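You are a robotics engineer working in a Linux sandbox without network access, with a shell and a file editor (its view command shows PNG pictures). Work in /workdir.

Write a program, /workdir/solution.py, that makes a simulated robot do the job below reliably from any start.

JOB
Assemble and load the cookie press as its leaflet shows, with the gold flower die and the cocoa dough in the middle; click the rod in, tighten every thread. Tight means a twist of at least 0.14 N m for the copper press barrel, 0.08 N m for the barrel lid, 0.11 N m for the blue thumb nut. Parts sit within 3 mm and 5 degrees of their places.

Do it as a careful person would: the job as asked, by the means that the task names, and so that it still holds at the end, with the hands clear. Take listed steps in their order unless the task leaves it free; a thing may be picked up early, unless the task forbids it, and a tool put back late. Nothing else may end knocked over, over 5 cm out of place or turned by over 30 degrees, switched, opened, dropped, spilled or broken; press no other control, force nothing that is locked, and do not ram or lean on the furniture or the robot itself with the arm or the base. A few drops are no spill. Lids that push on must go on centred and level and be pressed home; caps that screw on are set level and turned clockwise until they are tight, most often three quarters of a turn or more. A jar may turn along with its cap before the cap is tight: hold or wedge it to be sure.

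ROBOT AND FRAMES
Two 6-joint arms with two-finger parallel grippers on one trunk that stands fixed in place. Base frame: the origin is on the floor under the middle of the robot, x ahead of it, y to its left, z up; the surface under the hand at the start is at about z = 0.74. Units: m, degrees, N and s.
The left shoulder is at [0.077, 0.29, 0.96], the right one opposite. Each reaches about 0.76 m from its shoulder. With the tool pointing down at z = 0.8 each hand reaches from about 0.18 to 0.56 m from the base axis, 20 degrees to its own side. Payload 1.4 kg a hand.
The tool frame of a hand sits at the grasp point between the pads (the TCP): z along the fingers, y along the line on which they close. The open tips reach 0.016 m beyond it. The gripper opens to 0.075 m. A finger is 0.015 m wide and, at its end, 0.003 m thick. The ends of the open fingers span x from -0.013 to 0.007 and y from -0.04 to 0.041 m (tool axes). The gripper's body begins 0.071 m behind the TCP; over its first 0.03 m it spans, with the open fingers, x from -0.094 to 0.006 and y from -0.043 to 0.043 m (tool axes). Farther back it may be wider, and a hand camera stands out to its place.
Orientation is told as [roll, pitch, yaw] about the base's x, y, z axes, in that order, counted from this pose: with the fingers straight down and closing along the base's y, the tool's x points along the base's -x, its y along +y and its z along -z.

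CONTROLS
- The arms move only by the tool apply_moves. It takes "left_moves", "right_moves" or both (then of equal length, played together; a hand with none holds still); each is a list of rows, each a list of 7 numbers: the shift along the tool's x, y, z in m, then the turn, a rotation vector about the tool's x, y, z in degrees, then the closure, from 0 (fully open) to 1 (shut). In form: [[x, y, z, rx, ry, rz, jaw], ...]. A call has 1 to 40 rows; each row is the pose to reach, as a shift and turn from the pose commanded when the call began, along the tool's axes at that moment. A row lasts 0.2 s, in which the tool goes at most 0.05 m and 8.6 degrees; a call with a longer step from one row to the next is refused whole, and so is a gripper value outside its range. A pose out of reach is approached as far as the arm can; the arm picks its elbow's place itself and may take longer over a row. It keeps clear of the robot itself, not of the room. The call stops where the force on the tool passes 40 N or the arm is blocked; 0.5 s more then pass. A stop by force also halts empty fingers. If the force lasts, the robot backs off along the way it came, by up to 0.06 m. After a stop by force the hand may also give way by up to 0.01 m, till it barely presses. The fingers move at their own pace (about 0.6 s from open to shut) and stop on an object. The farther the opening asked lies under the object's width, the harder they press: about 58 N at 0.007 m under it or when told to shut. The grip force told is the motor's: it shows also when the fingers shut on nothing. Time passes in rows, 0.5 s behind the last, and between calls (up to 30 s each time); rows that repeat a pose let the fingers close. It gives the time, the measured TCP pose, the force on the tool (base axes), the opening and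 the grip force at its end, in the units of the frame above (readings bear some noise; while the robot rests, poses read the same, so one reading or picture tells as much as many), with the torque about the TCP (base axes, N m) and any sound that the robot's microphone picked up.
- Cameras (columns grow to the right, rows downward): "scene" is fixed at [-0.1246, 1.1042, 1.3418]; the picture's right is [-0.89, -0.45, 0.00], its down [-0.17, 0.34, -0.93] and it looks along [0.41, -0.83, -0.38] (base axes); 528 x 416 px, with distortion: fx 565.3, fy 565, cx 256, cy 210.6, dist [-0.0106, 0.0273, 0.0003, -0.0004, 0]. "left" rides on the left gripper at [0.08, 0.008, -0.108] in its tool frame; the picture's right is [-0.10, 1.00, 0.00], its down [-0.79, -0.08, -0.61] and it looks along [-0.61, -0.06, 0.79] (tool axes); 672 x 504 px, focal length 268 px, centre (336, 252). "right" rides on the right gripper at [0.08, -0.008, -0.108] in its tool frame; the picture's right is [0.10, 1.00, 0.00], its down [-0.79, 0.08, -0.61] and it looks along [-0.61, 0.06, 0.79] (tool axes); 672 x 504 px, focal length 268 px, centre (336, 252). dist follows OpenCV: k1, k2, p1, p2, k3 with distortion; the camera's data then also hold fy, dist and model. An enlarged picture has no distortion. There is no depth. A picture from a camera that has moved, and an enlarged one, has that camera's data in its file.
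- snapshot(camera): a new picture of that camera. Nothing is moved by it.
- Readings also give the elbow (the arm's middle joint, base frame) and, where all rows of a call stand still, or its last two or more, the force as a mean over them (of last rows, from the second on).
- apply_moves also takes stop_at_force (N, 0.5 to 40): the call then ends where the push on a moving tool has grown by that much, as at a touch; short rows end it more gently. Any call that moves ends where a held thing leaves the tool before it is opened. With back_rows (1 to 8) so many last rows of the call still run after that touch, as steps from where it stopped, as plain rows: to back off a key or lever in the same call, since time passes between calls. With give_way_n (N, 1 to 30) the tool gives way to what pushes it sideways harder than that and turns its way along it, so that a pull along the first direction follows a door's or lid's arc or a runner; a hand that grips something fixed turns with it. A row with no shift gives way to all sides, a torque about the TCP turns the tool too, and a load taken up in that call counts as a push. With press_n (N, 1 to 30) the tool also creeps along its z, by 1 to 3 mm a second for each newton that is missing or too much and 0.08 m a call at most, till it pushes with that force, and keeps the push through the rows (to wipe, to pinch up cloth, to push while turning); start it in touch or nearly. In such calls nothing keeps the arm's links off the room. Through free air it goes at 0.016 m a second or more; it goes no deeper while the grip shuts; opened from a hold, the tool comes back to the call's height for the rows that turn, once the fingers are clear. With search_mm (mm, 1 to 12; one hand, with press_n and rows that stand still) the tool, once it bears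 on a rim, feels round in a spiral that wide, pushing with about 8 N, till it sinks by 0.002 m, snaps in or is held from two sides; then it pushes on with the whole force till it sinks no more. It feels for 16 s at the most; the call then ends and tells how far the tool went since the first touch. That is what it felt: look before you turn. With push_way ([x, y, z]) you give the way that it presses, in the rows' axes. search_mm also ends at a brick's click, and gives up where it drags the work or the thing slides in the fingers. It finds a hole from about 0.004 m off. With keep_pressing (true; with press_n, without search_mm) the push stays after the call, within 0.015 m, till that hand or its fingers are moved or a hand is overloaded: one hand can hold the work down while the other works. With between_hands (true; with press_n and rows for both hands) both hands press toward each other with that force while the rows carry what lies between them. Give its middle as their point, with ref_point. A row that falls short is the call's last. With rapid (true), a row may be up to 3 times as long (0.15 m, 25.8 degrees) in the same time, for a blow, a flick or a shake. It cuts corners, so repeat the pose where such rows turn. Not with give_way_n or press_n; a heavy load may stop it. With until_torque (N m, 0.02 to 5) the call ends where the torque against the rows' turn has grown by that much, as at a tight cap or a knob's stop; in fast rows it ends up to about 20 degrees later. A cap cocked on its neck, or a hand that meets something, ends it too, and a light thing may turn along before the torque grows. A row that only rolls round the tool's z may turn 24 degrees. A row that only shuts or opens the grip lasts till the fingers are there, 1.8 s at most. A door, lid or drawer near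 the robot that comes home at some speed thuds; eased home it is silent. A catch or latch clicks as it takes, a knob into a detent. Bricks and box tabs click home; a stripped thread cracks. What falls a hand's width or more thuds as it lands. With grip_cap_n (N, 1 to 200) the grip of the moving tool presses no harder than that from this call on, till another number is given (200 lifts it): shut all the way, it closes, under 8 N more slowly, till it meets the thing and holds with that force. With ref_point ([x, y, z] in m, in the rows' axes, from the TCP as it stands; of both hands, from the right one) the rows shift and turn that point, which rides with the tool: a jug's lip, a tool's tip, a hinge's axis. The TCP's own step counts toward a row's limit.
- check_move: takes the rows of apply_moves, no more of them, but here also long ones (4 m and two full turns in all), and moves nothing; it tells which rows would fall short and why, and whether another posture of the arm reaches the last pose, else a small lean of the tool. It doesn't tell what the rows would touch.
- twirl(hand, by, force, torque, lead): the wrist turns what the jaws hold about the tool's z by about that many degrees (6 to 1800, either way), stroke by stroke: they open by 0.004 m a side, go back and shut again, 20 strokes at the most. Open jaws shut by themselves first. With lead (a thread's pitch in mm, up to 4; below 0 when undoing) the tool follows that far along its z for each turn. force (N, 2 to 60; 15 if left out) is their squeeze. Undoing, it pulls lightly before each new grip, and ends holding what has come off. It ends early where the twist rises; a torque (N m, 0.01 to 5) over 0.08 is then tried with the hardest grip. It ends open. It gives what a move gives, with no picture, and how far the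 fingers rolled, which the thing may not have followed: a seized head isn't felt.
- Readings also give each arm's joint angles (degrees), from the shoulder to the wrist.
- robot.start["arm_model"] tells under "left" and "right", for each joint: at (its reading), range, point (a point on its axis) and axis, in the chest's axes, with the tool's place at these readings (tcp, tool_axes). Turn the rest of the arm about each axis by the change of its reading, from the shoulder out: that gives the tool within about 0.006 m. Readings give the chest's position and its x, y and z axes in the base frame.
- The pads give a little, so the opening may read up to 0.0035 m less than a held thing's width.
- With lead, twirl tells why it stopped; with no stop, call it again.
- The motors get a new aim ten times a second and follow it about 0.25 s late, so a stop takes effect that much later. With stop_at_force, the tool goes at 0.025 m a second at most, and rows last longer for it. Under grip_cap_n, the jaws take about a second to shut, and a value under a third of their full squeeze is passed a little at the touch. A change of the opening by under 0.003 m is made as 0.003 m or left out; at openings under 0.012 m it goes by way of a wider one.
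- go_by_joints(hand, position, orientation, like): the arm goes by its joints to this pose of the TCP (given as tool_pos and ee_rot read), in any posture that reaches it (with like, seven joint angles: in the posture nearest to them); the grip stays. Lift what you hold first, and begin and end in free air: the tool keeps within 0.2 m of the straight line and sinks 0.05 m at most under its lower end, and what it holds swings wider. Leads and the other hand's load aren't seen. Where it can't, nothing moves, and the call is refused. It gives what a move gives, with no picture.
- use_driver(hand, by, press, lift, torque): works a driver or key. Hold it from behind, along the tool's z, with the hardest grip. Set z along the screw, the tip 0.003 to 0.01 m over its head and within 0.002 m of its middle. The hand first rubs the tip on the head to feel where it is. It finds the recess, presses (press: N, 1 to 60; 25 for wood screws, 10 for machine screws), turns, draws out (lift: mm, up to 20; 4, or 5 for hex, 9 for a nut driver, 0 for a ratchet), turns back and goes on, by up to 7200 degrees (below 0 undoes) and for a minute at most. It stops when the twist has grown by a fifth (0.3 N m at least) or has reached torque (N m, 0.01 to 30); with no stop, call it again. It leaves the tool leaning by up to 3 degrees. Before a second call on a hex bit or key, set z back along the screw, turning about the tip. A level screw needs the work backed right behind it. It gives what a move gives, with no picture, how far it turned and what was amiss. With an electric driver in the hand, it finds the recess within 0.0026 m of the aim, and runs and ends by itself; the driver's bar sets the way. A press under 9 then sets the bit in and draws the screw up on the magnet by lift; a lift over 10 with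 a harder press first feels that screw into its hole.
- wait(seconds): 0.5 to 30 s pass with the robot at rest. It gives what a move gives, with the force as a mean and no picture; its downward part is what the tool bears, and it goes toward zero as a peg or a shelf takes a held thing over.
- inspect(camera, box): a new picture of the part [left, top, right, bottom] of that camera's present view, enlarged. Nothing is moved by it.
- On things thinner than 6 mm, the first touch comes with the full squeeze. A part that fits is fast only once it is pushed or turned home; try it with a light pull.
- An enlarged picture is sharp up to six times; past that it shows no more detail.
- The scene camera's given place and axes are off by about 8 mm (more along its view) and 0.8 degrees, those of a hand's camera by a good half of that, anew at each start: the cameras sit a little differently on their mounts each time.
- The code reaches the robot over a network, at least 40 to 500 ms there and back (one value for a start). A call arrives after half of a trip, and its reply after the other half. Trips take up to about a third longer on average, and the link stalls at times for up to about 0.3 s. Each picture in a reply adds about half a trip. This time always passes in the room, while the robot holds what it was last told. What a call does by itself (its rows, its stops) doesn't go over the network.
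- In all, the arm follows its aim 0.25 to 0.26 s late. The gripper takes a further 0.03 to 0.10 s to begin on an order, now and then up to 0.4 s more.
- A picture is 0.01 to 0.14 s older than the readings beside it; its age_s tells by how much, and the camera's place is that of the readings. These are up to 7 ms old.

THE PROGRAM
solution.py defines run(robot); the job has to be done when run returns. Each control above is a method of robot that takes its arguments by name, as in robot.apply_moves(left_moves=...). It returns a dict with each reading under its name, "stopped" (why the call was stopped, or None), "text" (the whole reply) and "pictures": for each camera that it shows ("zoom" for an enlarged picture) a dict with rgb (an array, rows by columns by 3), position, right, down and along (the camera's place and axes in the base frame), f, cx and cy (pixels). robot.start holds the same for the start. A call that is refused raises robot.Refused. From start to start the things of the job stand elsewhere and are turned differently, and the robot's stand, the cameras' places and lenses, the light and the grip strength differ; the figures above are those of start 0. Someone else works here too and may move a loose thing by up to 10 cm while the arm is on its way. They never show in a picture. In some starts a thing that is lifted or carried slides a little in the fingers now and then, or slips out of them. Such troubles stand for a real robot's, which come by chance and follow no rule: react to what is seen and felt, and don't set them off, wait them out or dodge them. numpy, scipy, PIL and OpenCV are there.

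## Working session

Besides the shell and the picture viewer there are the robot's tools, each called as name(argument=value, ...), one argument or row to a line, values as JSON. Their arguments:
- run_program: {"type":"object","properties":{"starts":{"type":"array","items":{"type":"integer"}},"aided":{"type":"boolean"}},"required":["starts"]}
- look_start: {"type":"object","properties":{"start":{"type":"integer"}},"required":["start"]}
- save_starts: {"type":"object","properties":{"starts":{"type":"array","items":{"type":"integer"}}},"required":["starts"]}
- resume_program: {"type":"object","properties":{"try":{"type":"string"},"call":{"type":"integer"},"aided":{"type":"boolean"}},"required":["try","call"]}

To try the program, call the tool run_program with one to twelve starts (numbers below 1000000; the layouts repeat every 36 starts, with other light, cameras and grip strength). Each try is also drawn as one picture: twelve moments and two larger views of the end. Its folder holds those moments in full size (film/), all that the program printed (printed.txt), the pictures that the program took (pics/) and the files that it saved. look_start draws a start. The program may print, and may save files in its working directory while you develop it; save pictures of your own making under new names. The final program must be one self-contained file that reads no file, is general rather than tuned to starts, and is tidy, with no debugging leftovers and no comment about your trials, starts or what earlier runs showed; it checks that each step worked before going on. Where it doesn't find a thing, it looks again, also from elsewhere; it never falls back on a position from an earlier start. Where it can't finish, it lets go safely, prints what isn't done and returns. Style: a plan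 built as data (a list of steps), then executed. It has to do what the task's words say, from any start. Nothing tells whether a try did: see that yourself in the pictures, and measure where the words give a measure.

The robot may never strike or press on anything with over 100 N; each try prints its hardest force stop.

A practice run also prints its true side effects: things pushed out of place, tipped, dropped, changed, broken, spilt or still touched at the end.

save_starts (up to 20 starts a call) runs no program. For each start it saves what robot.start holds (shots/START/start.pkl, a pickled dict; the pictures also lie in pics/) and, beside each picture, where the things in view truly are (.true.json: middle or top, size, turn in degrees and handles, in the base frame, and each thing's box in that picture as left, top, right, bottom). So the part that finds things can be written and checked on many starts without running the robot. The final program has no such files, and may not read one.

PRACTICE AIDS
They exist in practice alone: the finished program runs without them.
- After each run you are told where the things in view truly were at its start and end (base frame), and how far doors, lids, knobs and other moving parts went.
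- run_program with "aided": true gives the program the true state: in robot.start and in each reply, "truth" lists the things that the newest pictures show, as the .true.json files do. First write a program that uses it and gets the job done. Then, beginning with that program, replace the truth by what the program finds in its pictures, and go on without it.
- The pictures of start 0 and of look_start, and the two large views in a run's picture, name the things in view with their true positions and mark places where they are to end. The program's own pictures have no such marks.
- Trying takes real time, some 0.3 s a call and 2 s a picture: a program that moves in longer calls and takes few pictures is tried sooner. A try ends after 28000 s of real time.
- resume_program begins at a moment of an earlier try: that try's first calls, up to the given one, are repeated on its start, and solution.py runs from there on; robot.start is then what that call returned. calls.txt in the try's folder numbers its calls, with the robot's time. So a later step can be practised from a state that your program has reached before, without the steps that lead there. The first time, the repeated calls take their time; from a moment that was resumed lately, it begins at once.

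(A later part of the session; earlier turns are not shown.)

```bash
cd /workdir && cat src/geom.py src/edges.py src/shapes.py src/parts.py
```

```text
import math

import cv2
import numpy as np
from scipy import ndimage, optimize, spatial
from scipy.spatial.transform import Rotation

UP = np.array([0.0, 0.0, 1.0])
FINGERS_DOWN = np.diag([-1.0, 1.0, -1.0])


def unit(v):
    v = np.asarray(v, float)
    return v / np.linalg.norm(v, axis=-1, keepdims=True)


def rot(vector):
    return cv2.Rodrigues(np.asarray(vector, float))[0]


def rotvec(matrix):
    return Rotation.from_matrix(matrix).as_rotvec()


def pose(position=(0, 0, 0), axes=np.eye(3)):
    T = np.eye(4)
    T[:3, :3], T[:3, 3] = axes, position
    return T


def inv(T):
    return pose(-T[:3, :3].T @ T[:3, 3], T[:3, :3].T)


def apply(T, points):
    return np.asarray(points, float) @ T[:3, :3].T + T[:3, 3]


def shifted(T, shift):
    return pose(T[:3, 3] + shift, T[:3, :3])


def turned(T, vector, about):
    R = rot(vector)
    return pose(about + R @ (T[:3, 3] - about), R @ T[:3, :3])


def swing(a, b):
    """Rotation vector that takes direction a to direction b."""
    c = np.cross(a, b)
    s = np.linalg.norm(c)
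    return c / s * math.atan2(s, np.dot(a, b)) if s > 1e-9 else np.zeros(3)


def between(A, B, share):
    turn = rotvec(A[:3, :3].T @ B[:3, :3])
    return pose(A[:3, 3] + share * (B[:3, 3] - A[:3, 3]), A[:3, :3] @ rot(share * turn))


def gap(A, B):
    """Distance in m and angle in degrees between two poses."""
    return np.linalg.norm(A[:3, 3] - B[:3, 3]), math.degrees(np.linalg.norm(rotvec(A[:3, :3].T @ B[:3, :3])))


def wrap(angle, period=2 * math.pi):
    return (angle + period / 2) % period - period / 2


def heading(degrees):
    return np.array([math.cos(math.radians(degrees)), math.sin(math.radians(degrees)), 0.0])


def hand_axes(yaw, pitch=0.0, roll=0.0):
    """Tool axes, fingers down, then rolled, pitched and yawed (degrees)."""
    return Rotation.from_euler("xyz", [roll, pitch, yaw], degrees=True).as_matrix() @ FINGERS_DOWN


def rpy(axes):
    return Rotation.from_matrix(axes @ FINGERS_DOWN).as_euler("xyz", degrees=True)


def turns_about(axis, angles):
    """Rotation matrices about one axis for an array of angles."""
    K = np.array([[0, -axis[2], axis[1]], [axis[2], 0, -axis[0]], [-axis[1], axis[0], 0]])
    a = np.asarray(angles, float)[..., None, None]
    return np.eye(3) + np.sin(a) * K + (1 - np.cos(a)) * (K @ K)


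def angle_about(axis, a, b):
    """Signed angle from a to b, seen along the axis."""
    along = (a @ axis) * (b @ axis)
    return np.arctan2(np.cross(a, b) @ axis, np.sum(a * b, -1) - along)


class Chain:
    """Kinematics of one arm, in the base frame and in radians."""

    def __init__(self, model, chest):
        used = [0, 1, 3, 4, 5, 6]
        self.q0 = np.radians(model["at"])[used]
        self.low, self.high = np.radians(model["range"])[used].T
        self.points = apply(chest, model["point"])[used]
        self.axes = unit(np.array(model["axis"])[used] @ chest[:3, :3].T)
        u, _, v = np.linalg.svd(np.array(model["tool_axes"]).T)
        self.tool = chest @ pose(model["tcp"], u @ v)
        self.wrist = self.points[4] + self.axes[4] * (self.axes[4] @ (self.points[5] - self.points[4]))

    def links(self, q):
        """The displacement of each link from where the model gives it: [..., 6, 4, 4]."""
        q = np.asarray(q, float)
        out, T = [], np.eye(4)
        for j in range(6):
            step = np.zeros(q.shape[:-1] + (4, 4))
            step[..., :3, :3] = turns_about(self.axes[j], q[..., j] - self.q0[j])
            step[..., :3, 3] = self.points[j] - step[..., :3, :3] @ self.points[j]
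            step[..., 3, 3] = 1
            T = T @ step
            out.append(T)
        return np.stack(out, -3)

    def forward(self, q):
        return self.links(q)[..., 5, :, :] @ self.tool

    def solve(self, T):
        """Elbow-up joint angles for tool poses, and the room (rad) left to the nearest limit."""
        D = np.asarray(T) @ inv(self.tool)
        a, p = self.axes, self.points
        wrist = D[..., :3, :3] @ self.wrist + D[..., :3, 3]
        d1 = angle_about(a[0], self.wrist - p[0], wrist - p[0])
        back = turns_about(a[0], -d1)
        R = back @ D[..., :3, :3]
        wrist = (back @ (wrist - p[0])[..., None])[..., 0] + p[0]
        roll_axis = R @ a[5]
        side = np.cross(a[4], a[5]) @ a[1]
        d5 = (np.arcsin(np.clip(roll_axis @ a[1], -1, 1)) - math.asin(a[5] @ a[1])) * np.sign(side)
        R5 = turns_about(a[4], d5)
        pitch = angle_about(a[1], R5 @ a[5], roll_axis)
        Rp = turns_about(a[1], pitch)
        d6 = angle_about(a[5], a[4], np.swapaxes(Rp @ R5, -1, -2) @ R @ a[4])
        reach = wrist - Rp @ (self.wrist - p[3]) - p[1]
        flat = np.eye(3) - np.outer(a[1], a[1])
        upper, fore = flat @ (p[2] - p[1]), flat @ (p[3] - p[2])
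        lu, lf = np.linalg.norm(upper), np.linalg.norm(fore)
        cosine = (np.sum((reach @ flat) ** 2, -1) - lu ** 2 - lf ** 2) / (2 * lu * lf)
        bend = angle_about(a[1], upper, fore)
        d3 = np.sign(bend) * np.arccos(np.clip(cosine, -1, 1)) - bend
        d2 = angle_about(a[1], upper + turns_about(a[1], d3) @ fore, reach)
        q = self.q0 + np.stack([d1, d2, d3, pitch - d2 - d3, d5, d6], -1)
        middle = (self.low + self.high) / 2
        q = middle + wrap(q - middle)
        room = np.minimum(q - self.low, self.high - q).min(-1)
        return q, np.where(np.abs(cosine) > 1, 1 - np.abs(cosine), room)


class Picture:
    """One picture with its pinhole data. Points are given in the camera's frame."""

    def __init__(self, data):
        self.rgb = np.asarray(data["rgb"])[..., :3]
        self.f, self.centre = data["f"], np.array([data["cx"], data["cy"]]) - 0.5
        self.size = np.array(self.rgb.shape[1::-1])
        self.zoom = self.f / 267.6
        self.smooth = cv2.GaussianBlur(self.rgb.astype(np.float32), (0, 0), 0.8)
        self.blocked = np.zeros(self.rgb.shape[:2], bool)
        gx, gy = (cv2.Sobel(self.smooth, cv2.CV_32F, dx, 1 - dx) / 8 for dx in (1, 0))
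        xx, yy, xy = (np.einsum("ijk,ijk->ij", a, b) for a, b in ((gx, gx), (gy, gy), (gx, gy)))
        self.grain = max(math.sqrt(np.median(xx + yy)), 0.9)
        self.edge_ways = np.dstack([xx - yy, 2 * xy]) / (xx + yy + (3 * self.grain + 1.5) ** 2)[..., None]

    def project(self, points):
        return self.f * points[..., :2] / np.maximum(points[..., 2:], 1e-3) + self.centre

    def rays(self, pixels):
        flat = (np.asarray(pixels, float) - self.centre) / self.f
        return np.concatenate([flat, np.ones(flat.shape[:-1] + (1,))], -1)

    def shows(self, pixels, margin=3):
        inside = np.all((pixels >= margin) & (pixels < self.size - margin - 1), -1)
        at = np.clip(np.rint(pixels), 0, self.size - 1).astype(int)
        return inside & ~self.blocked[at[..., 1], at[..., 0]]

    def sample(self, image, pixels):
        pixels = pixels.astype(np.float32)
        return cv2.remap(image, pixels[..., 0], pixels[..., 1], cv2.INTER_LINEAR, borderMode=cv2.BORDER_REPLICATE)

    def contrast(self, pixels, normals, reach):
        """Strength of the colour change along each normal, in half-pixel steps out to +-reach."""
        steps = np.arange(-2 * reach - 2, 2 * reach + 3) / 2
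        colour = self.sample(self.smooth, pixels[:, None] + steps[None, :, None] * normals[:, None])
        return steps[2:-2], np.linalg.norm(colour[:, 4:] - colour[:, :-4], axis=-1) / 2


class Turned:
    """A solid of revolution about z. The section runs anticlockwise in (r, z), in mm.

    rings and walls name the corners and the sides of the section that show as edges."""

    def __init__(self, section, rings, walls):
        self.section = np.array(section, float) / 1000
        self.rings, self.walls = rings, walls
        self.radius, self.height = self.section.max(0)
        hull = spatial.ConvexHull(np.vstack([self.section, self.section * [-1, 1]]))
        self.faces = hull.equations[hull.equations[:, 0] > -1e-9]
        self.corners = np.array([(r * math.cos(a), r * math.sin(a), z) for r, z in hull.points[hull.vertices] if r > 0
                                 for a in np.arange(10) * math.pi / 5])

    def distance(self, points):
        flat = np.stack([np.hypot(points[..., 0], points[..., 1]), points[..., 2]], -1)
        return (flat @ self.faces[:, :2].T + self.faces[:, 2]).max(-1)

    def outline(self, eye, spacing):
        points, tangents, groups = [], [], []
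        for i in self.rings:
            r, z = self.section[i]
            count = max(16, int(2 * math.pi * r / spacing))
            a = np.arange(count) * 2 * math.pi / count
            points.append(np.stack([r * np.cos(a), r * np.sin(a), np.full(count, z)], 1))
            tangents.append(np.stack([-np.sin(a), np.cos(a), np.zeros(count)], 1))
            groups.append(np.full(count, i))
        for i in self.walls:
            (r0, z0), (r1, z1) = self.section[i], self.section[i + 1]
            cosine = (r0 + (r1 - r0) / (z1 - z0) * (eye[2] - z0)) / max(np.hypot(eye[0], eye[1]), 1e-6)
            if abs(cosine) < 1:
                count = max(2, int(math.hypot(r1 - r0, z1 - z0) / spacing))
                for a in math.atan2(eye[1], eye[0]) + np.array([1, -1]) * math.acos(cosine):
                    p0, p1 = (np.array([r * math.cos(a), r * math.sin(a), z]) for r, z in ((r0, z0), (r1, z1)))
                    points.append(p0 + (np.arange(count)[:, None] + 0.5) / count * (p1 - p0))
                    tangents.append(np.tile(unit(p1 - p0), (count, 1)))
                    groups.append(np.full(count, 100 + i))
        return np.concatenate(points), np.concatenate(tangents), np.concatenate(groups)

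    def hides(self, points, eye):
        """Which points the solid hides from the eye."""
        way = unit(eye - points)
        far = np.linalg.norm(eye - points, axis=1)
        a0 = np.sum(way[:, :2] ** 2, 1)
        b0 = np.sum(way[:, :2] * points[:, :2], 1)
        c0 = np.sum(points[:, :2] ** 2, 1)
        hidden = np.zeros(len(points), bool)
        with np.errstate(all="ignore"):
            for (r0, z0), (r1, z1) in zip(self.section, np.roll(self.section, -1, 0)):
                if abs(z1 - z0) < 1e-6:
                    t = (z0 - points[:, 2]) / way[:, 2]
                    r = np.sqrt(a0 * t * t + 2 * b0 * t + c0)
                    hidden |= (t > 6e-4) & (t < far) & (r > min(r0, r1)) & (r < max(r0, r1))
                    continue
                slope = (r1 - r0) / (z1 - z0)
                r, dr = r0 + slope * (points[:, 2] - z0), slope * way[:, 2]
                a, b, c = a0 - dr * dr, b0 - r * dr, c0 - r * r
                root = np.sqrt(b * b - a * c)
                for t in ((-b - root) / a, (-b + root) / a):
                    z = points[:, 2] + t * way[:, 2]
                    hidden |= (t > 6e-4) & (t < far) & (z > min(z0, z1)) & (z < max(z0, z1))
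        return hidden


class Block:
    """The convex hull of some corners, with the straight lines on it that show as edges, in mm."""

    def __init__(self, corners, lines=()):
        self.corners = np.array(corners, float) / 1000
        self.faces = np.unique(spatial.ConvexHull(self.corners).equations.round(9), axis=0)
        self.lines = np.array(lines, float).reshape(-1, 2, 3) / 1000
        self.radius = np.linalg.norm(self.corners[:, :2], axis=1).max()
        self.height = self.corners[:, 2].max()

    def distance(self, points):
        return (points @ self.faces[:, :3].T + self.faces[:, 3]).max(-1)

    def outline(self, eye, spacing):
        points, tangents = [np.zeros((0, 3))], [np.zeros((0, 3))]
        for a, b in self.lines:
            count = max(1, int(np.linalg.norm(b - a) / spacing))
            points.append(a + (np.arange(count)[:, None] + 0.5) / count * (b - a))
            tangents.append(np.tile(unit(b - a), (count, 1)))
        points = np.concatenate(points)
        return points, np.concatenate(tangents), np.zeros(len(points), int)

    def hides(self, points, eye):
        with np.errstate(all="ignore"):
            rate = unit(eye - points) @ self.faces[:, :3].T
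            t = -(points @ self.faces[:, :3].T + self.faces[:, 3]) / rate
        enter = np.where(rate < 0, t, 0).max(1)
        leave = np.where(rate > 0, t, np.inf).min(1)
        return (leave > np.maximum(enter, 0) + 6e-4) & (enter < np.linalg.norm(eye - points, axis=1))


def prism(plan, bottom, top, marks=(), uprights=False):
    """An upright block over a convex plan; marks are further outlines on its top."""
    loops = [np.c_[loop, np.full(len(loop), z)] for loop, z in [(plan, bottom), (plan, top)] + [(m, top) for m in marks]]
    lines = [pair for loop in loops for pair in zip(loop, np.roll(loop, -1, 0))]
    return Block(np.vstack(loops[:2]), lines + (list(zip(loops[0], loops[1])) if uprights else []))


def visible_edges(picture, solids, covers=(), spacing=5.0):
    """Edge points of (shape, pose) pairs that the picture shows: (owner, point, tangent, group)."""
    found = []
    for k, (shape, T) in enumerate(solids):
        points, tangents, groups = shape.outline(inv(T)[:3, 3], spacing * max(T[2, 3], 0.03) / picture.f)
        seen = apply(T, points)
        keep = np.flatnonzero(picture.shows(picture.project(seen)) & (seen[:, 2] > 0.02))
        for other, place in list(solids) + list(covers):
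            back = inv(place)
            keep = keep[~other.hides(apply(back, seen[keep]), back[:3, 3])]
        found.append((np.full(len(keep), k), points[keep], tangents[keep], groups[keep]))
    return [np.concatenate(column) for column in zip(*found)]


def edge_pixels(picture, poses, owner, points, tangents):
    """Where edge points fall in the picture, and their normals there."""
    T = np.asarray(poses)[owner]
    seen = np.einsum("nij,nj->ni", T[:, :3, :3], points) + T[:, :3, 3]
    pixels = picture.project(seen)
    along = picture.project(seen + 1e-4 * np.einsum("nij,nj->ni", T[:, :3, :3], tangents)) - pixels
    return pixels, unit(np.stack([along[:, 1], -along[:, 0] + 1e-12], 1))


def nearest_edges(picture, pixels, normals, reach):
    """Offset of the likeliest edge along each normal, and how sure it is (0 to 1)."""
    steps, strength = picture.contrast(pixels, normals, reach + 1)
    left, middle, right = strength[:, :-2], strength[:, 1:-1], strength[:, 2:]
    peak = (middle >= left) & (middle > right)
    merit = np.where(peak, middle / (middle + 12) * np.exp(-0.5 * (steps[1:-1] / (0.7 * reach)) ** 2), 0)
    best = merit.argmax(1)
    rows = np.arange(len(best))
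    l, m, r = left[rows, best], middle[rows, best], right[rows, best]
    offset = steps[1:-1][best] + 0.25 * (l - r) / np.minimum(l - 2 * m + r, -1e-6)
    sure = np.clip((m - 1.6 * picture.grain) / (2 * picture.grain + 3), 0, 1) * (merit[rows, best] > 0)
    offset = np.where(sure > 0, offset, 0)
    return offset, sure * picture.shows(pixels + offset[:, None] * normals)


class Fit:
    """A pose found in a picture. support is the share of the expected edges that are there."""

    def __init__(self, T, support, seen, doubt):
        self.T, self.support, self.seen, self.doubt = T, support, seen, doubt
        self.merit = support - 0.006 * doubt


def likely_shifts(picture, solids, covers, frame, spread, count):
    """Shifts (in the frame's axes) at which the outline of the solids matches the picture best."""
    poses = [T for _, T in solids]
    owner, points, tangents, _ = visible_edges(picture, solids, covers, 3.0)
    if len(owner) < 12:
        return []
    few = np.linspace(0, len(owner) - 1, min(len(owner), 140)).astype(int)
    owner, points, tangents = owner[few], points[few], tangents[few]
    pixels, normals = edge_pixels(picture, poses, owner, points, tangents)
    ways = np.stack([normals[:, 0] ** 2 - normals[:, 1] ** 2, 2 * normals[:, 0] * normals[:, 1]], 1)
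    seen = np.einsum("nij,nj->ni", np.array(poses)[owner, :3, :3], points) + np.array(poses)[owner, :3, 3]
    motion = np.stack([picture.project(seen + 1e-4 * axis * s) - pixels for axis, s in zip(frame[:3, :3].T, spread)], -1) / 1e-4
    rates, axes = np.linalg.eigh(np.einsum("nik,nil->kl", motion, motion) / len(motion))
    rates = np.sqrt(np.maximum(rates, 1e-9))
    step = max(1.5, 3 * rates.max() / 16)
    grid = [np.linspace(-3, 3, 2 * n + 1) if n else np.zeros(1) for n in np.rint(3 * rates / step).astype(int)]
    tries = np.stack(np.meshgrid(*grid, indexing="ij"), -1).reshape(-1, 3)
    tries = tries[np.sum(tries ** 2, 1) <= 9.5]
    shifts = tries @ axes.T * spread
    field = cv2.GaussianBlur(picture.edge_ways, (0, 0), 0.55 * step) * max(1.0, step / 3)
    at = picture.project(seen + (shifts @ frame[:3, :3].T)[:, None])
    score = np.einsum("tnk,nk->t", picture.sample(field, at), ways) / len(ways) - 0.005 * np.sum(tries ** 2, 1)
    best = []
    while len(best) < count and score.max() > -1:
        k = score.argmax()
        best.append((shifts[k], step))
        score[np.linalg.norm((tries - tries[k]) * rates, axis=1) < 2.5 * step] = -2
    return best


def locate(picture, body, guess, frame, spread, covers=(), count=3):
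    """Fit a rigid body, a list of (shape, pose), to the picture's edges.

    guess is its likely pose; spread gives how far it may be off along and about the axes of frame."""
    spread = np.asarray(spread, float)

    def placed(x):
        T = frame @ pose(x[:3], rot(x[3:])) @ inv(frame) @ guess
        return T, [(shape, T @ at) for shape, at in body]

    fits = []
    for shift, step in likely_shifts(picture, placed(np.zeros(6))[1], covers, frame, spread[:3], count):
        x = np.r_[shift, np.zeros(3)]
        reaches = [int(r) for r in np.rint(np.geomspace(max(2 * step, 2 + picture.zoom), 2, 7))] + [2, 2]
        for k, reach in enumerate(reaches):
            T, solids = placed(x)
            poses = [at for _, at in solids]
            if k in (0, 4):
                owner, points, tangents, _ = visible_edges(picture, solids, covers, 3.0)
            if len(owner) < 12:
                break
            pixels, normals = edge_pixels(picture, poses, owner, points, tangents)
            offset, sure = nearest_edges(picture, pixels, normals, reach)
            weight = sure / (1 + (offset / (0.3 * reach)) ** 2)
            seen = np.einsum("nij,nj->ni", np.array(poses)[owner, :3, :3], points) + np.array(poses)[owner, :3, 3]
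            pull = np.c_[normals, -np.sum(normals * seen[:, :2], 1) / seen[:, 2]] * picture.f / seen[:, 2:]
            J = np.hstack([pull @ frame[:3, :3], np.cross(seen - apply(frame, x[:3]), pull) @ frame[:3, :3]])
            noise = (0.2 * reach) ** 2 + (6e-5 * picture.f / seen[:, 2].mean()) ** 2
            weight = weight / noise * min(0.5, 60 / len(weight))
            H = J.T @ (weight[:, None] * J) + np.diag(spread ** -2)
            x = x + np.linalg.solve(H, J.T @ (weight * offset) - x / spread ** 2)
        else:
            near = 0.7 + 0.15 * picture.zoom
            support = np.mean(sure * np.exp(-0.5 * (offset / near) ** 2))
            fits.append(Fit(placed(x)[0], support, 3.0 * len(owner) * seen[:, 2].mean() / picture.f, np.sum((x / spread) ** 2)))
    return max(fits, key=lambda fit: fit.merit, default=None)


def rounded(length, width, radius):
    a = np.radians([0, 30, 60, 90])
    corner = np.array([length, width]) / 2 - radius + radius * np.stack([np.cos(a), np.sin(a)], 1)
    half = np.vstack([corner, corner[::-1] * [-1, 1]])
    return np.vstack([half, -half])


def rectangle(length, width):
    return np.array([(1, 1), (-1, 1), (-1, -1), (1, -1)]) * [length / 2, width / 2]


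FOOT = Turned([(39, 0), (40, 0), (40, 3), (28.5, 15.6), (28.5, 32), (27.5, 33), (25.7, 33), (24.5, 31.5), (24.5, 17),
               (20, 17), (20, 13), (25, 13)], [1, 2, 5, 6, 9, 10], [2, 3])
DIE = Turned([(0, 0), (22.5, 0), (23.5, 1), (23.5, 6.8), (20.3, 6.8), (20.3, 1.9), (0, 1.9)], [2, 3, 4, 5], [2])
BARREL = Turned([(22, 0), (23.3, 0), (24, 1), (24, 97.7), (26.5, 97.7), (26.5, 100.7), (24, 100.7), (24, 111), (23.3, 112),
                 (22, 112)], [0, 1, 4, 5, 8, 9], [2, 4, 6])
DOUGH = Turned([(0, 0), (18, 0), (19.5, 1.6), (19.5, 25.2), (18.3, 28.6), (10, 29.7), (0, 30)], [2, 3, 4], [2])
PISTON = Turned([(0, 0), (19.5, 0), (20.5, 1.4), (20.5, 10), (19.5, 11), (9, 11), (9, 26), (6.35, 26), (5.3, 25), (5.3, 11),
                 (0, 11)], [2, 3, 4, 6, 7, 8], [2, 5])
SHAFT = Turned([(0, 0), (4, 0), (5, 1), (5, 72), (0, 72)], [2, 3], [2])
SQUARE = prism(rectangle(7.5, 7.5), 72, 84, uprights=True)
STUD = Turned([(0, 84), (3, 84), (3, 93), (2, 94), (0, 94)], [2, 3], [1])
LID = Turned([(25, 0), (28.2, 0), (28.2, 14), (26.9, 15.4), (10, 15.4), (10, 22.4), (6.5, 22.4), (5.6, 21.4), (5.6, 12),
              (25, 12)], [1, 3, 4, 5, 6, 7], [1, 4])
HANDLE = prism(rounded(88, 20, 8), 0, 12, [rectangle(9, 9)])
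NUT = Turned([(0, 0), (12.7, 0), (12.7, 12.6), (11, 15.4), (6, 16.7), (0, 17)], [1, 2, 3], [1])
PLATE = Turned([(0, 0), (62, 0), (83, 8), (83, 11), (76, 11), (60, 3.7), (0, 3.7)], [3, 4], [])
ROD_HOLDER = prism(rectangle(56, 56), 0, 32, uprights=True)
DIE_HOLDER = prism(rectangle(60, 236), 0, 12, uprights=True)
SHELF = prism(rectangle(300, 920), 820, 895)


class Part:
    """How a part is taken: its width there, the height of the fingertips on it, the grip force, and its seat in the press."""

    def __init__(self, shapes, width, tip, force, seat, mouth, lean=40):
        self.shapes, self.force, self.lean = shapes, force, lean
        self.width, self.tip, self.seat, self.mouth = (value / 1000 for value in (width, tip, seat, mouth))
        self.opening = min(self.width + 0.016, 0.075)


PARTS = {
    "foot": Part([FOOT], 57, 19, 25, 0, 0),
    "die": Part([DIE], 47, 2.5, 20, 17, 33, lean=20),
    "barrel": Part([BARREL], 48, 102.5, FULL_GRIP, 23.8, 33),
    "honey": Part([DOUGH], 39, 16, 3.5, 19, 136),
    "cocoa": Part([DOUGH], 39, 16, 3.5, 49, 136),
    "piston": Part([PISTON], 18, 15, 25, 109, 136, lean=20),
    "rod": Part([SHAFT, SQUARE, STUD], 10, 45, FULL_GRIP, 120, 135),
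    "lid": Part([LID], 56.4, 6, 30, 124, 214),
    "handle": Part([HANDLE], 20, 2.5, 30, 192, 214),
    "nut": Part([NUT], 25.4, 5, 25, 204, 214),
}
STANDS = {"plate": [PLATE], "rod holder": [ROD_HOLDER], "die holder": [DIE_HOLDER], "other die": [DIE]}
```

```bash
cd /workdir && cat src/arm.py src/world.py
```

```text
TABLE = 0.74
FINGER = np.array([(6.5, 0, 15.7), (-4.6, 0, 15.8), (-16.9, 0, 2.2), (-34.6, 0, -24.9), (6.45, 2.5, 15.25), (7.6, 6.6, -13.2),
                   (9.3, 20, -49.7), (6.1, 1.7, 15.8), (7, 0, -50), (-50, 0, -50), (-4.6, 2.5, 15.3), (-45, 18, -50)])
FINGER_BALLS = np.array([(5, 1.5, 14.5, 1.5), (-3, 1.5, 14.5, 1.5), (4.5, 2, 7, 2.5), (-9, 2, 7, 2), (4, 2.5, -2, 3),
                         (-17, 2, -2, 2.5), (4, 3.5, -15, 4), (-12, 3.5, -15, 4), (-27, 3, -15, 4), (1, 7, -32, 7),
                         (-22, 7, -32, 7), (-44, 5, -32, 6), (-3, 11, -52, 11), (-35, 11, -52, 11), (-62, 8, -48, 9),
                         (-92, 8, -58, 9)]) / 1000
HAND_BALLS = np.array([(x, y, -86, 15) for x in (-9, -44, -79) for y in (-28, 0, 28)]
                      + [(-44, 0, -122, 32), (-44, 0, -160, 34), (15, 0, -118, 14), (50, 0, -122, 14),
                         (88, 0, -121, 26)]) / 1000
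FRICTION = np.radians([0.27, 0.8, 0.45, 0.25, 0.2, 0.27])
FULL_GRIP = 200


class Trouble(Exception):
    """A step did not go as it should."""


class Lines(Block):
    """Edges that hide nothing."""

    def hides(self, points, eye):
        return np.zeros(len(points), bool)


class Arm:
    """One arm with its camera. Joint angles q and poses are true ones: the readings plus the offsets found."""

    def __init__(self, robot, side):
        start = robot.start
        self.robot, self.side = robot, side
        self.sign = 1 if side == "left" else -1
        self.chain = Chain(start["arm_model"][side], pose(start["chest position"], np.array(start["chest axes"]).T))
        self.base = self.chain.points[0] * [1, 1, 0]
        self.offsets = np.zeros(6)
        self.note(start)
        along, right = unit([-0.6095, -0.06 * self.sign, 0.7905]), unit([-0.098 * self.sign, 0.9952, 0])
        self.mount = self.told_mount = camera_pose({"position": [0.0798, 0.008 * self.sign, -0.1077], "right": right,
                                                    "down": np.cross(along, right), "along": along})
        self.aim, self.adrift = self.reading, False
        self.friction, self.sag, self.way = FRICTION.copy(), np.zeros(6), np.zeros(6)
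        self.jaw, self.held = 0.0, None
        self.fingers = [Block(FINGER * [1, s, 1]) for s in (-1, 1)]

    def note(self, reply):
        told = {key[len(self.side) + 1:]: value for key, value in reply.items() if key.startswith(self.side + "_")}
        self.reading = self.chain.solve(pose(told["tool_pos"], hand_axes(*told["ee_rot"][::-1])))[0]
        self.width, self.squeeze = told["width"], told["grasp_force"]
        self.force, self.torque = np.array(told.get("mean force", told["ft_force"])), np.array(told["torque"])
        self.stopped, self.text = reply["stopped"], reply["text"]

    @property
    def q(self):
        return self.reading + self.offsets

    @property
    def tool(self):
        return self.chain.forward(self.q)

    def finger_solids(self):
        tool = self.tool
        return [(finger, tool @ pose([0, s * self.width / 2, 0])) for finger, s in zip(self.fingers, (-1, 1))]

    def balls(self, q, width=None):
        """Centres [..., n, 3] and radii of balls that cover the hand, wrist and arm."""
        links = self.chain.links(q)
        tool = links[..., 5, :, :] @ self.chain.tool
        half = np.array([0, (self.width if width is None else width) / 2, 0, 0])
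        hand = np.vstack([FINGER_BALLS + half, (FINGER_BALLS + half) * [1, -1, 1, 1], HAND_BALLS])
        centres = [np.einsum("...ij,nj->...ni", tool[..., :3, :3], hand[:, :3]) + tool[..., None, :3, 3]]
        p = self.chain.points
        on_links = [(1, p[1:2] + np.outer([0.5, 0.75, 1], p[2] - p[1])), (2, p[2:3] + np.outer([0.25, 0.5, 0.75, 1], p[3] - p[2])),
                    (3, np.array([p[4] + 0.02 * unit(p[4] - self.chain.wrist)]))]
        for link, points in on_links:
            T = links[..., link, :, :]
            centres.append(np.einsum("...ij,nj->...ni", T[..., :3, :3], points) + T[..., None, :3, 3])
        return np.concatenate(centres, -2), np.r_[hand[:, 3], np.full(8, 0.042)]

    def send(self, aims, **options):
        """Play commanded joint angles as rows."""
        for first in range(0, len(aims), 40):
            part = aims[first:first + 40]
            steps = inv(self.chain.forward(self.aim)) @ self.chain.forward(part)
            rows = np.c_[steps[:, :3, 3], np.degrees(rotvec(steps[:, :3, :3])), np.full(len(part), self.jaw)]
            self.note(self.robot.apply_moves(**{self.side + "_moves": rows.tolist()}, **options))
            self.aim = part[-1]
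            if self.stopped or "press_n" in options or "give_way_n" in options:
                self.lose_aim()
                break

    def lose_aim(self):
        self.aim, self.adrift, self.way = self.reading + self.sag, True, np.zeros(6)

    def regain_aim(self):
        if self.adrift:
            T = self.chain.forward(self.reading)
            self.note(self.robot.go_by_joints(hand=self.side, position=T[:3, 3].tolist(), orientation=rpy(T[:3, :3]).tolist()))
            self.aim, self.adrift, self.sag, self.way = self.chain.solve(T)[0], False, np.zeros(6), np.zeros(6)

    def follow(self, path, speed, steady=False, learn=True, **options):
        """Move along joint angles at a speed in m a row, leading each joint by its friction."""
        path = np.vstack([self.q, path])
        tools = self.chain.forward(path)
        shift = np.linalg.norm(np.diff(tools[:, :3, 3], axis=0), axis=1)
        turn = np.linalg.norm(rotvec(np.swapaxes(tools[:-1, :3, :3], 1, 2) @ tools[1:, :3, :3]), axis=1)
        turn = np.maximum(turn, np.abs(np.diff(path, axis=0)).max(1))
        rows = np.r_[0, np.cumsum(np.maximum(shift / speed, turn / min(0.1, 5 * speed)) + 1e-9)]
        count = int(rows[-1] * (1 if steady else 1.5)) + (1 if steady else 2)
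        share = np.arange(count + 1) / count
        share = share if steady else share ** 2 * (3 - 2 * share)
        goals = np.stack([np.interp(share * rows[-1], rows, joint) for joint in path.T], 1)
        aims, mark, way = [], goals[0], self.way
        lead = self.aim - self.reading
        for goal in goals[1:]:
            moves = np.abs(goal - mark) > 5e-4
            way = np.where(moves, np.sign(goal - mark), way)
            mark = np.where(moves, goal, mark)
            lead = np.where(moves, self.sag + self.friction * way, lead)
            aims.append(goal - self.offsets + lead)
        before, self.way = self.reading, way
        self.send(np.array(aims), **options)
        if learn and not self.stopped and not options:
            moved = np.abs(mark - goals[0]) > 5e-4
            slid = np.abs(self.reading - before) > 5e-4
            surprise = np.clip(self.aim - self.reading - self.sag - self.friction * way, -0.02, 0.02) * moved
            surprise = np.where(slid, surprise, np.abs(goals[-1] - goals[0]).clip(0, 0.004) * way * moved)
            self.sag = self.sag + (0.7 if self.adrift else 0.35) * surprise
            self.friction = np.clip(self.friction + 0.15 * surprise * way, 0.3 * FRICTION, 2.5 * FRICTION)

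    def line(self, goal, start=None):
        """Joint angles along the straight way to a pose."""
        start = self.tool if start is None else start
        shift, turn = gap(start, goal)
        count = int(max(shift / 0.004, turn / 2)) + 1
        path, room = self.chain.solve(np.array([between(start, goal, (k + 1) / count) for k in range(count)]))
        if room[-1] < -0.02:
            raise Trouble(f"the {self.side} arm cannot reach there")
        return path

    def slide(self, goal, within=None, point=(0, 0, 0), speed=0.008):
        """Go straight to a pose; with within, correct until a point of the tool is that near."""
        for _ in range(6):
            self.follow(self.line(goal), speed)
            self.expect_free()
            if within is None or np.linalg.norm(apply(self.tool, point) - apply(goal, point)) < within:
                break

    def expect_free(self):
        if self.stopped:
            raise Trouble(f"the {self.side} arm was stopped: {self.stopped}")

    def set_jaw(self, opening, force=None):
        """Open to a width, or shut (opening 0) with a force."""
        self.jaw = float(np.clip(1 - opening / 0.0751, 0, 1))
        options = {} if force is None else {"grip_cap_n": force}
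        self.note(self.robot.apply_moves(**{self.side + "_moves": [[0, 0, 0, 0, 0, 0, self.jaw]] * 2}, **options))

    def picture(self, points=None):
        """A new picture, enlarged round the points if any are given; T is the camera's pose."""
        box = None
        if points is not None:
            seen = apply(inv(self.tool @ self.mount), points)
            pixels = 267.6 * seen[:, :2] / np.maximum(seen[:, 2:], 0.02) + [336, 252]
            low, high = np.clip(pixels.min(0), 0, [672, 504]), np.clip(pixels.max(0), 0, [672, 504])
            size = np.array([4, 3]) * int(np.clip(np.max((high - low) / [4, 3]) + 1, 28, 168))
            corner = np.clip((low + high - size) / 2, 0, [672, 504] - size).astype(int)
            box = [*corner.tolist(), *(corner + size).tolist()] if size[0] < 600 else None
        if box:
            data = self.robot.inspect(camera=self.side, box=box)["pictures"]["zoom"]
        else:
            data = self.robot.snapshot(camera=self.side)["pictures"][self.side]
        return self.adopt(data)

    def adopt(self, data):
        self.reading = self.chain.solve(camera_pose(data) @ inv(self.told_mount))[0]
        picture = Picture(data)
        picture.arm, picture.reading, picture.T = self, self.reading, self.tool @ self.mount
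        picture.fingers = [(shape, inv(picture.T) @ T) for shape, T in self.finger_solids()]
        return picture

    def find_mount(self, picture):
        """Place the camera on the hand by the edges of the open fingers."""
        body = []
        for s in (-1, 1):
            v = FINGER * [1, s, 1] + [0, s * self.width * 500, 0]
            lines = [(0.9 * v[a] + 0.1 * v[b], 0.1 * v[a] + 0.9 * v[b]) for a, b in ((0, 1), (1, 2), (2, 3), (4, 5), (5, 6))]
            body.append((Lines(v, lines + [(v[7] - [0, 0.4, 0], v[7] + [0, 0.4, 0])]), np.eye(4)))
        guess = inv(self.told_mount)
        fit = locate(picture, body, guess, pose(axes=guess[:3, :3]), [0.005] * 3 + [0.008] * 3)
        if fit is None or fit.support < 0.5:
            return False
        self.mount = inv(fit.T)
        return True


def camera_pose(data):
    u, _, v = np.linalg.svd(np.array([data["right"], data["down"], data["along"]]).T)
    return pose(data["position"], u @ v)


class Thing:
    """Something on the table: a list of (shape, pose) pairs and the pose T of the whole."""

    def __init__(self, name, shapes, T=None):
        self.name, self.T = name, T
        self.body = [(shape, np.eye(4)) for shape in shapes]
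        self.grip = None

    def solids(self, T=None):
        T = self.T if T is None else T
        return [(shape, T @ at) for shape, at in self.body]

    def corners(self, T=None):
        return np.vstack([apply(at, shape.corners) for shape, at in self.solids(T)])

    def middle(self, T=None):
        corners = self.corners(T)
        return (corners.min(0) + corners.max(0)) / 2

    def distance(self, points):
        return np.min([shape.distance(apply(inv(at), points)) for shape, at in self.solids()], 0)


class World:
    """What the robot knows of the table, and moves that keep clear of it."""

    def __init__(self, robot):
        self.robot = robot
        self.left, self.right = self.arms = [Arm(robot, "left"), Arm(robot, "right")]
        self.things = []
        self.shelf = Thing("shelf", [SHELF], np.eye(4))

    def other(self, arm):
        return self.right if arm is self.left else self.left

    def standing(self):
        return [thing for thing in self.things if thing.T is not None and thing.grip is None]

    def clearance(self, arm, q, width=None, load=None, ignore=(), both=True):
        """Least distance of the arm, and of a load (thing, grip), from everything else, for each posture in q."""
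        centres, radii = arm.balls(q, width)
        room = np.minimum((centres[..., 2] - radii - TABLE + 0.006).min(-1),
                          (self.shelf.distance(centres[..., :-8, :]) - radii[:-8]).min(-1))
        load = load or (arm.held and (arm.held, arm.held.grip))
        if load:
            tool = arm.chain.forward(q)
            corners = load[0].corners(load[1])
            corners = np.einsum("...ij,nj->...ni", tool[..., :3, :3], corners) + tool[..., None, :3, 3]
            room = np.minimum(room, corners[..., 2].min(-1) - TABLE + 0.02)
            centres, radii = np.concatenate([centres, corners], -2), np.r_[radii, np.zeros(corners.shape[-2])]
        for thing in self.standing():
            if thing not in ignore and not (load and thing is load[0]):
                corners = thing.corners()
                near = np.all((centres > corners.min(0) - 0.08) & (centres < corners.max(0) + 0.08), -1)
                distance = np.full(near.shape, 0.08)
                distance[near] = thing.distance(centres[near])
                room = np.minimum(room, (distance - radii).min(-1))
        if both:
            theirs, sizes = self.other(arm).balls(self.other(arm).q)
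            large = radii > 0.003
            apart = np.linalg.norm(centres[..., large, None, :] - theirs[sizes > 0.003], axis=-1)
            room = np.minimum(room, (apart - radii[large, None] - sizes[sizes > 0.003]).min((-1, -2)) - 0.005)
        return room

    def travel(self, arm, goal, speed=0.035):
        """Go to a pose by the joints, rising over whatever is in the way."""
        end, room = arm.chain.solve(goal)
        if room < -0.02:
            raise Trouble(f"the {arm.side} arm cannot reach there")
        ends = self.clearance(arm, np.array([arm.q, end]))
        lifts = np.radians([(0, 0, 0, 0, 0, 0), (0, -8, 0, 4, 0, 0), (0, -8, -8, 12, 0, 0), (0, -18, 0, 6, 0, 0),
                            (0, -18, -14, 20, 0, 0), (0, -30, 0, 5, 0, 0), (0, -30, -20, 20, 0, 0), (0, -45, -10, 10, 0, 0)])
        low, high = arm.chain.low + 0.03, arm.chain.high - 0.03
        best = None
        for a, b in sorted(np.ndindex(len(lifts), len(lifts)), key=lambda ab: (max(ab), sum(ab))):
            via = [arm.q, np.clip(arm.q + lifts[a], low, high), np.clip(end + lifts[b], low, high), end]
            path = np.vstack([np.linspace(p, n, int(np.abs(n - p).max() / 0.035) + 2)[1:] for p, n in zip(via, via[1:])])
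            at = arm.chain.forward(path)[:, :3, 3]
            gone = np.cumsum(np.linalg.norm(np.diff(at, axis=0, prepend=[arm.tool[:3, 3]]), axis=1))
            wanted = np.minimum(np.minimum(ends[0] + 0.15 * gone, ends[1] + 0.15 * (gone[-1] - gone)) - 0.002, 0.022)
            lack = (wanted - self.clearance(arm, path)).max()
            if best is None or lack < best[0]:
                best = lack, path
            if lack <= 0:
                break
        if best[0] > 0.012:
            raise Trouble(f"the {arm.side} arm has no free way")
        if arm.adrift and ends[0] > 0.012:
            arm.regain_aim()
        arm.follow(best[1], speed)
        arm.expect_free()
        if arm.adrift and ends[1] > 0.012:
            arm.regain_aim()
            arm.follow([end], speed)

    def park(self, arm):
        goal = pose(arm.base + 0.25 * heading(25 * arm.sign) + 0.98 * UP, hand_axes(25 * arm.sign))
        if gap(arm.tool, goal)[0] > 0.03:
            self.travel(arm, goal)

    def covers(self, picture, thing):
        """Solids that may hide a part of the thing, in the camera's frame."""
        back = inv(picture.T)
        pixels = picture.project(apply(back, thing.corners(self.pose_of(thing))))
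        found = list(picture.fingers)
        for other in self.things:
            if other is not thing and other.T is not None:
                for shape, T in other.solids(back @ self.pose_of(other)):
                    theirs = picture.project(apply(T, shape.corners))
                    if np.all(theirs.max(0) > pixels.min(0) - 8) and np.all(theirs.min(0) < pixels.max(0) + 8):
                        found.append((shape, T))
        other = self.other(picture.arm)
        return found + [(shape, back @ T) for shape, T in other.finger_solids() + self.shelf.solids()]

    def pose_of(self, thing):
        for arm in self.arms:
            if arm.held is thing:
                thing.T = arm.tool @ thing.grip
        return thing.T

    def find(self, picture, thing, spread, axes=np.eye(3), guess=None, count=3):
        """Fit a thing near where it should be; spread is along and about the axes. The fit's T is in the base frame."""
        guess = self.pose_of(thing) if guess is None else guess
        back = inv(picture.T)
        fit = locate(picture, thing.body, back @ guess, back @ pose(thing.middle(guess), axes), spread,
                     self.covers(picture, thing), count)
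        if fit:
            fit.T = picture.T @ fit.T
        return fit

    def calibrate(self, sightings):
        """Joint offsets and the things' places from sightings: (picture, thing, its middle in the camera's frame)."""
        things = list({id(thing): thing for _, thing, _ in sightings}.values())
        which = np.array([things.index(thing) for _, thing, _ in sightings])
        side = np.array([self.arms.index(picture.arm) for picture, _, _ in sightings])
        readings = np.array([picture.reading for picture, _, _ in sightings])
        seen = np.array([point for _, _, point in sightings])
        middles = np.array([thing.middle() for thing in things])
        sizes = np.array([np.ptp(thing.corners(), axis=0).max() for thing in things])[which]
        far = np.linalg.norm(seen, axis=1)
        mounts = [arm.mount for arm in self.arms]

        def errors(x):
            places = middles + np.c_[x[18:].reshape(-1, 2), np.zeros(len(things))]
            miss = np.zeros(seen.shape)
            for k, arm in enumerate(self.arms):
                T = arm.chain.forward(readings[side == k] + x[9 * k:9 * k + 6]) @ pose(axes=rot(x[9 * k + 6:9 * k + 9])) @ mounts[k]
                miss[side == k] = np.einsum("nji,nj->ni", T[:, :3, :3], places[which[side == k]] - T[:, :3, 3]) - seen[side == k]
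            deep = np.sum(miss * seen, 1) / far
            across = (miss - deep[:, None] * seen / far[:, None]) / (0.0005 + 0.002 * far[:, None])
            return np.r_[across.ravel(), deep / (0.001 + 0.0015 * far ** 2 / sizes)], x[:18] / np.tile([0.035] * 6 + [0.004] * 3, 2)

        x = np.r_[self.left.offsets, np.zeros(3), self.right.offsets, np.zeros(3), np.zeros(2 * len(things))]
        for scale in (20, 5, 2, 1.5):
            weights = 1 / np.sqrt(1 + (errors(x)[0] / scale) ** 2)
            x = optimize.least_squares(lambda x: np.concatenate([e * w for e, w in zip(errors(x), (weights, 1))]), x,
                                       x_scale=0.01, max_nfev=8).x
        for k, arm in enumerate(self.arms):
            arm.offsets, arm.mount = x[9 * k:9 * k + 6], pose(axes=rot(x[9 * k + 6:9 * k + 9])) @ mounts[k]
        for thing, shift in zip(things, x[18:].reshape(-1, 2)):
            thing.T = shifted(thing.T, [*shift, 0])
        for picture, _, _ in sightings:
            picture.T = picture.arm.chain.forward(picture.reading + picture.arm.offsets) @ picture.arm.mount
        return np.median(np.abs(errors(x)[0]))
```

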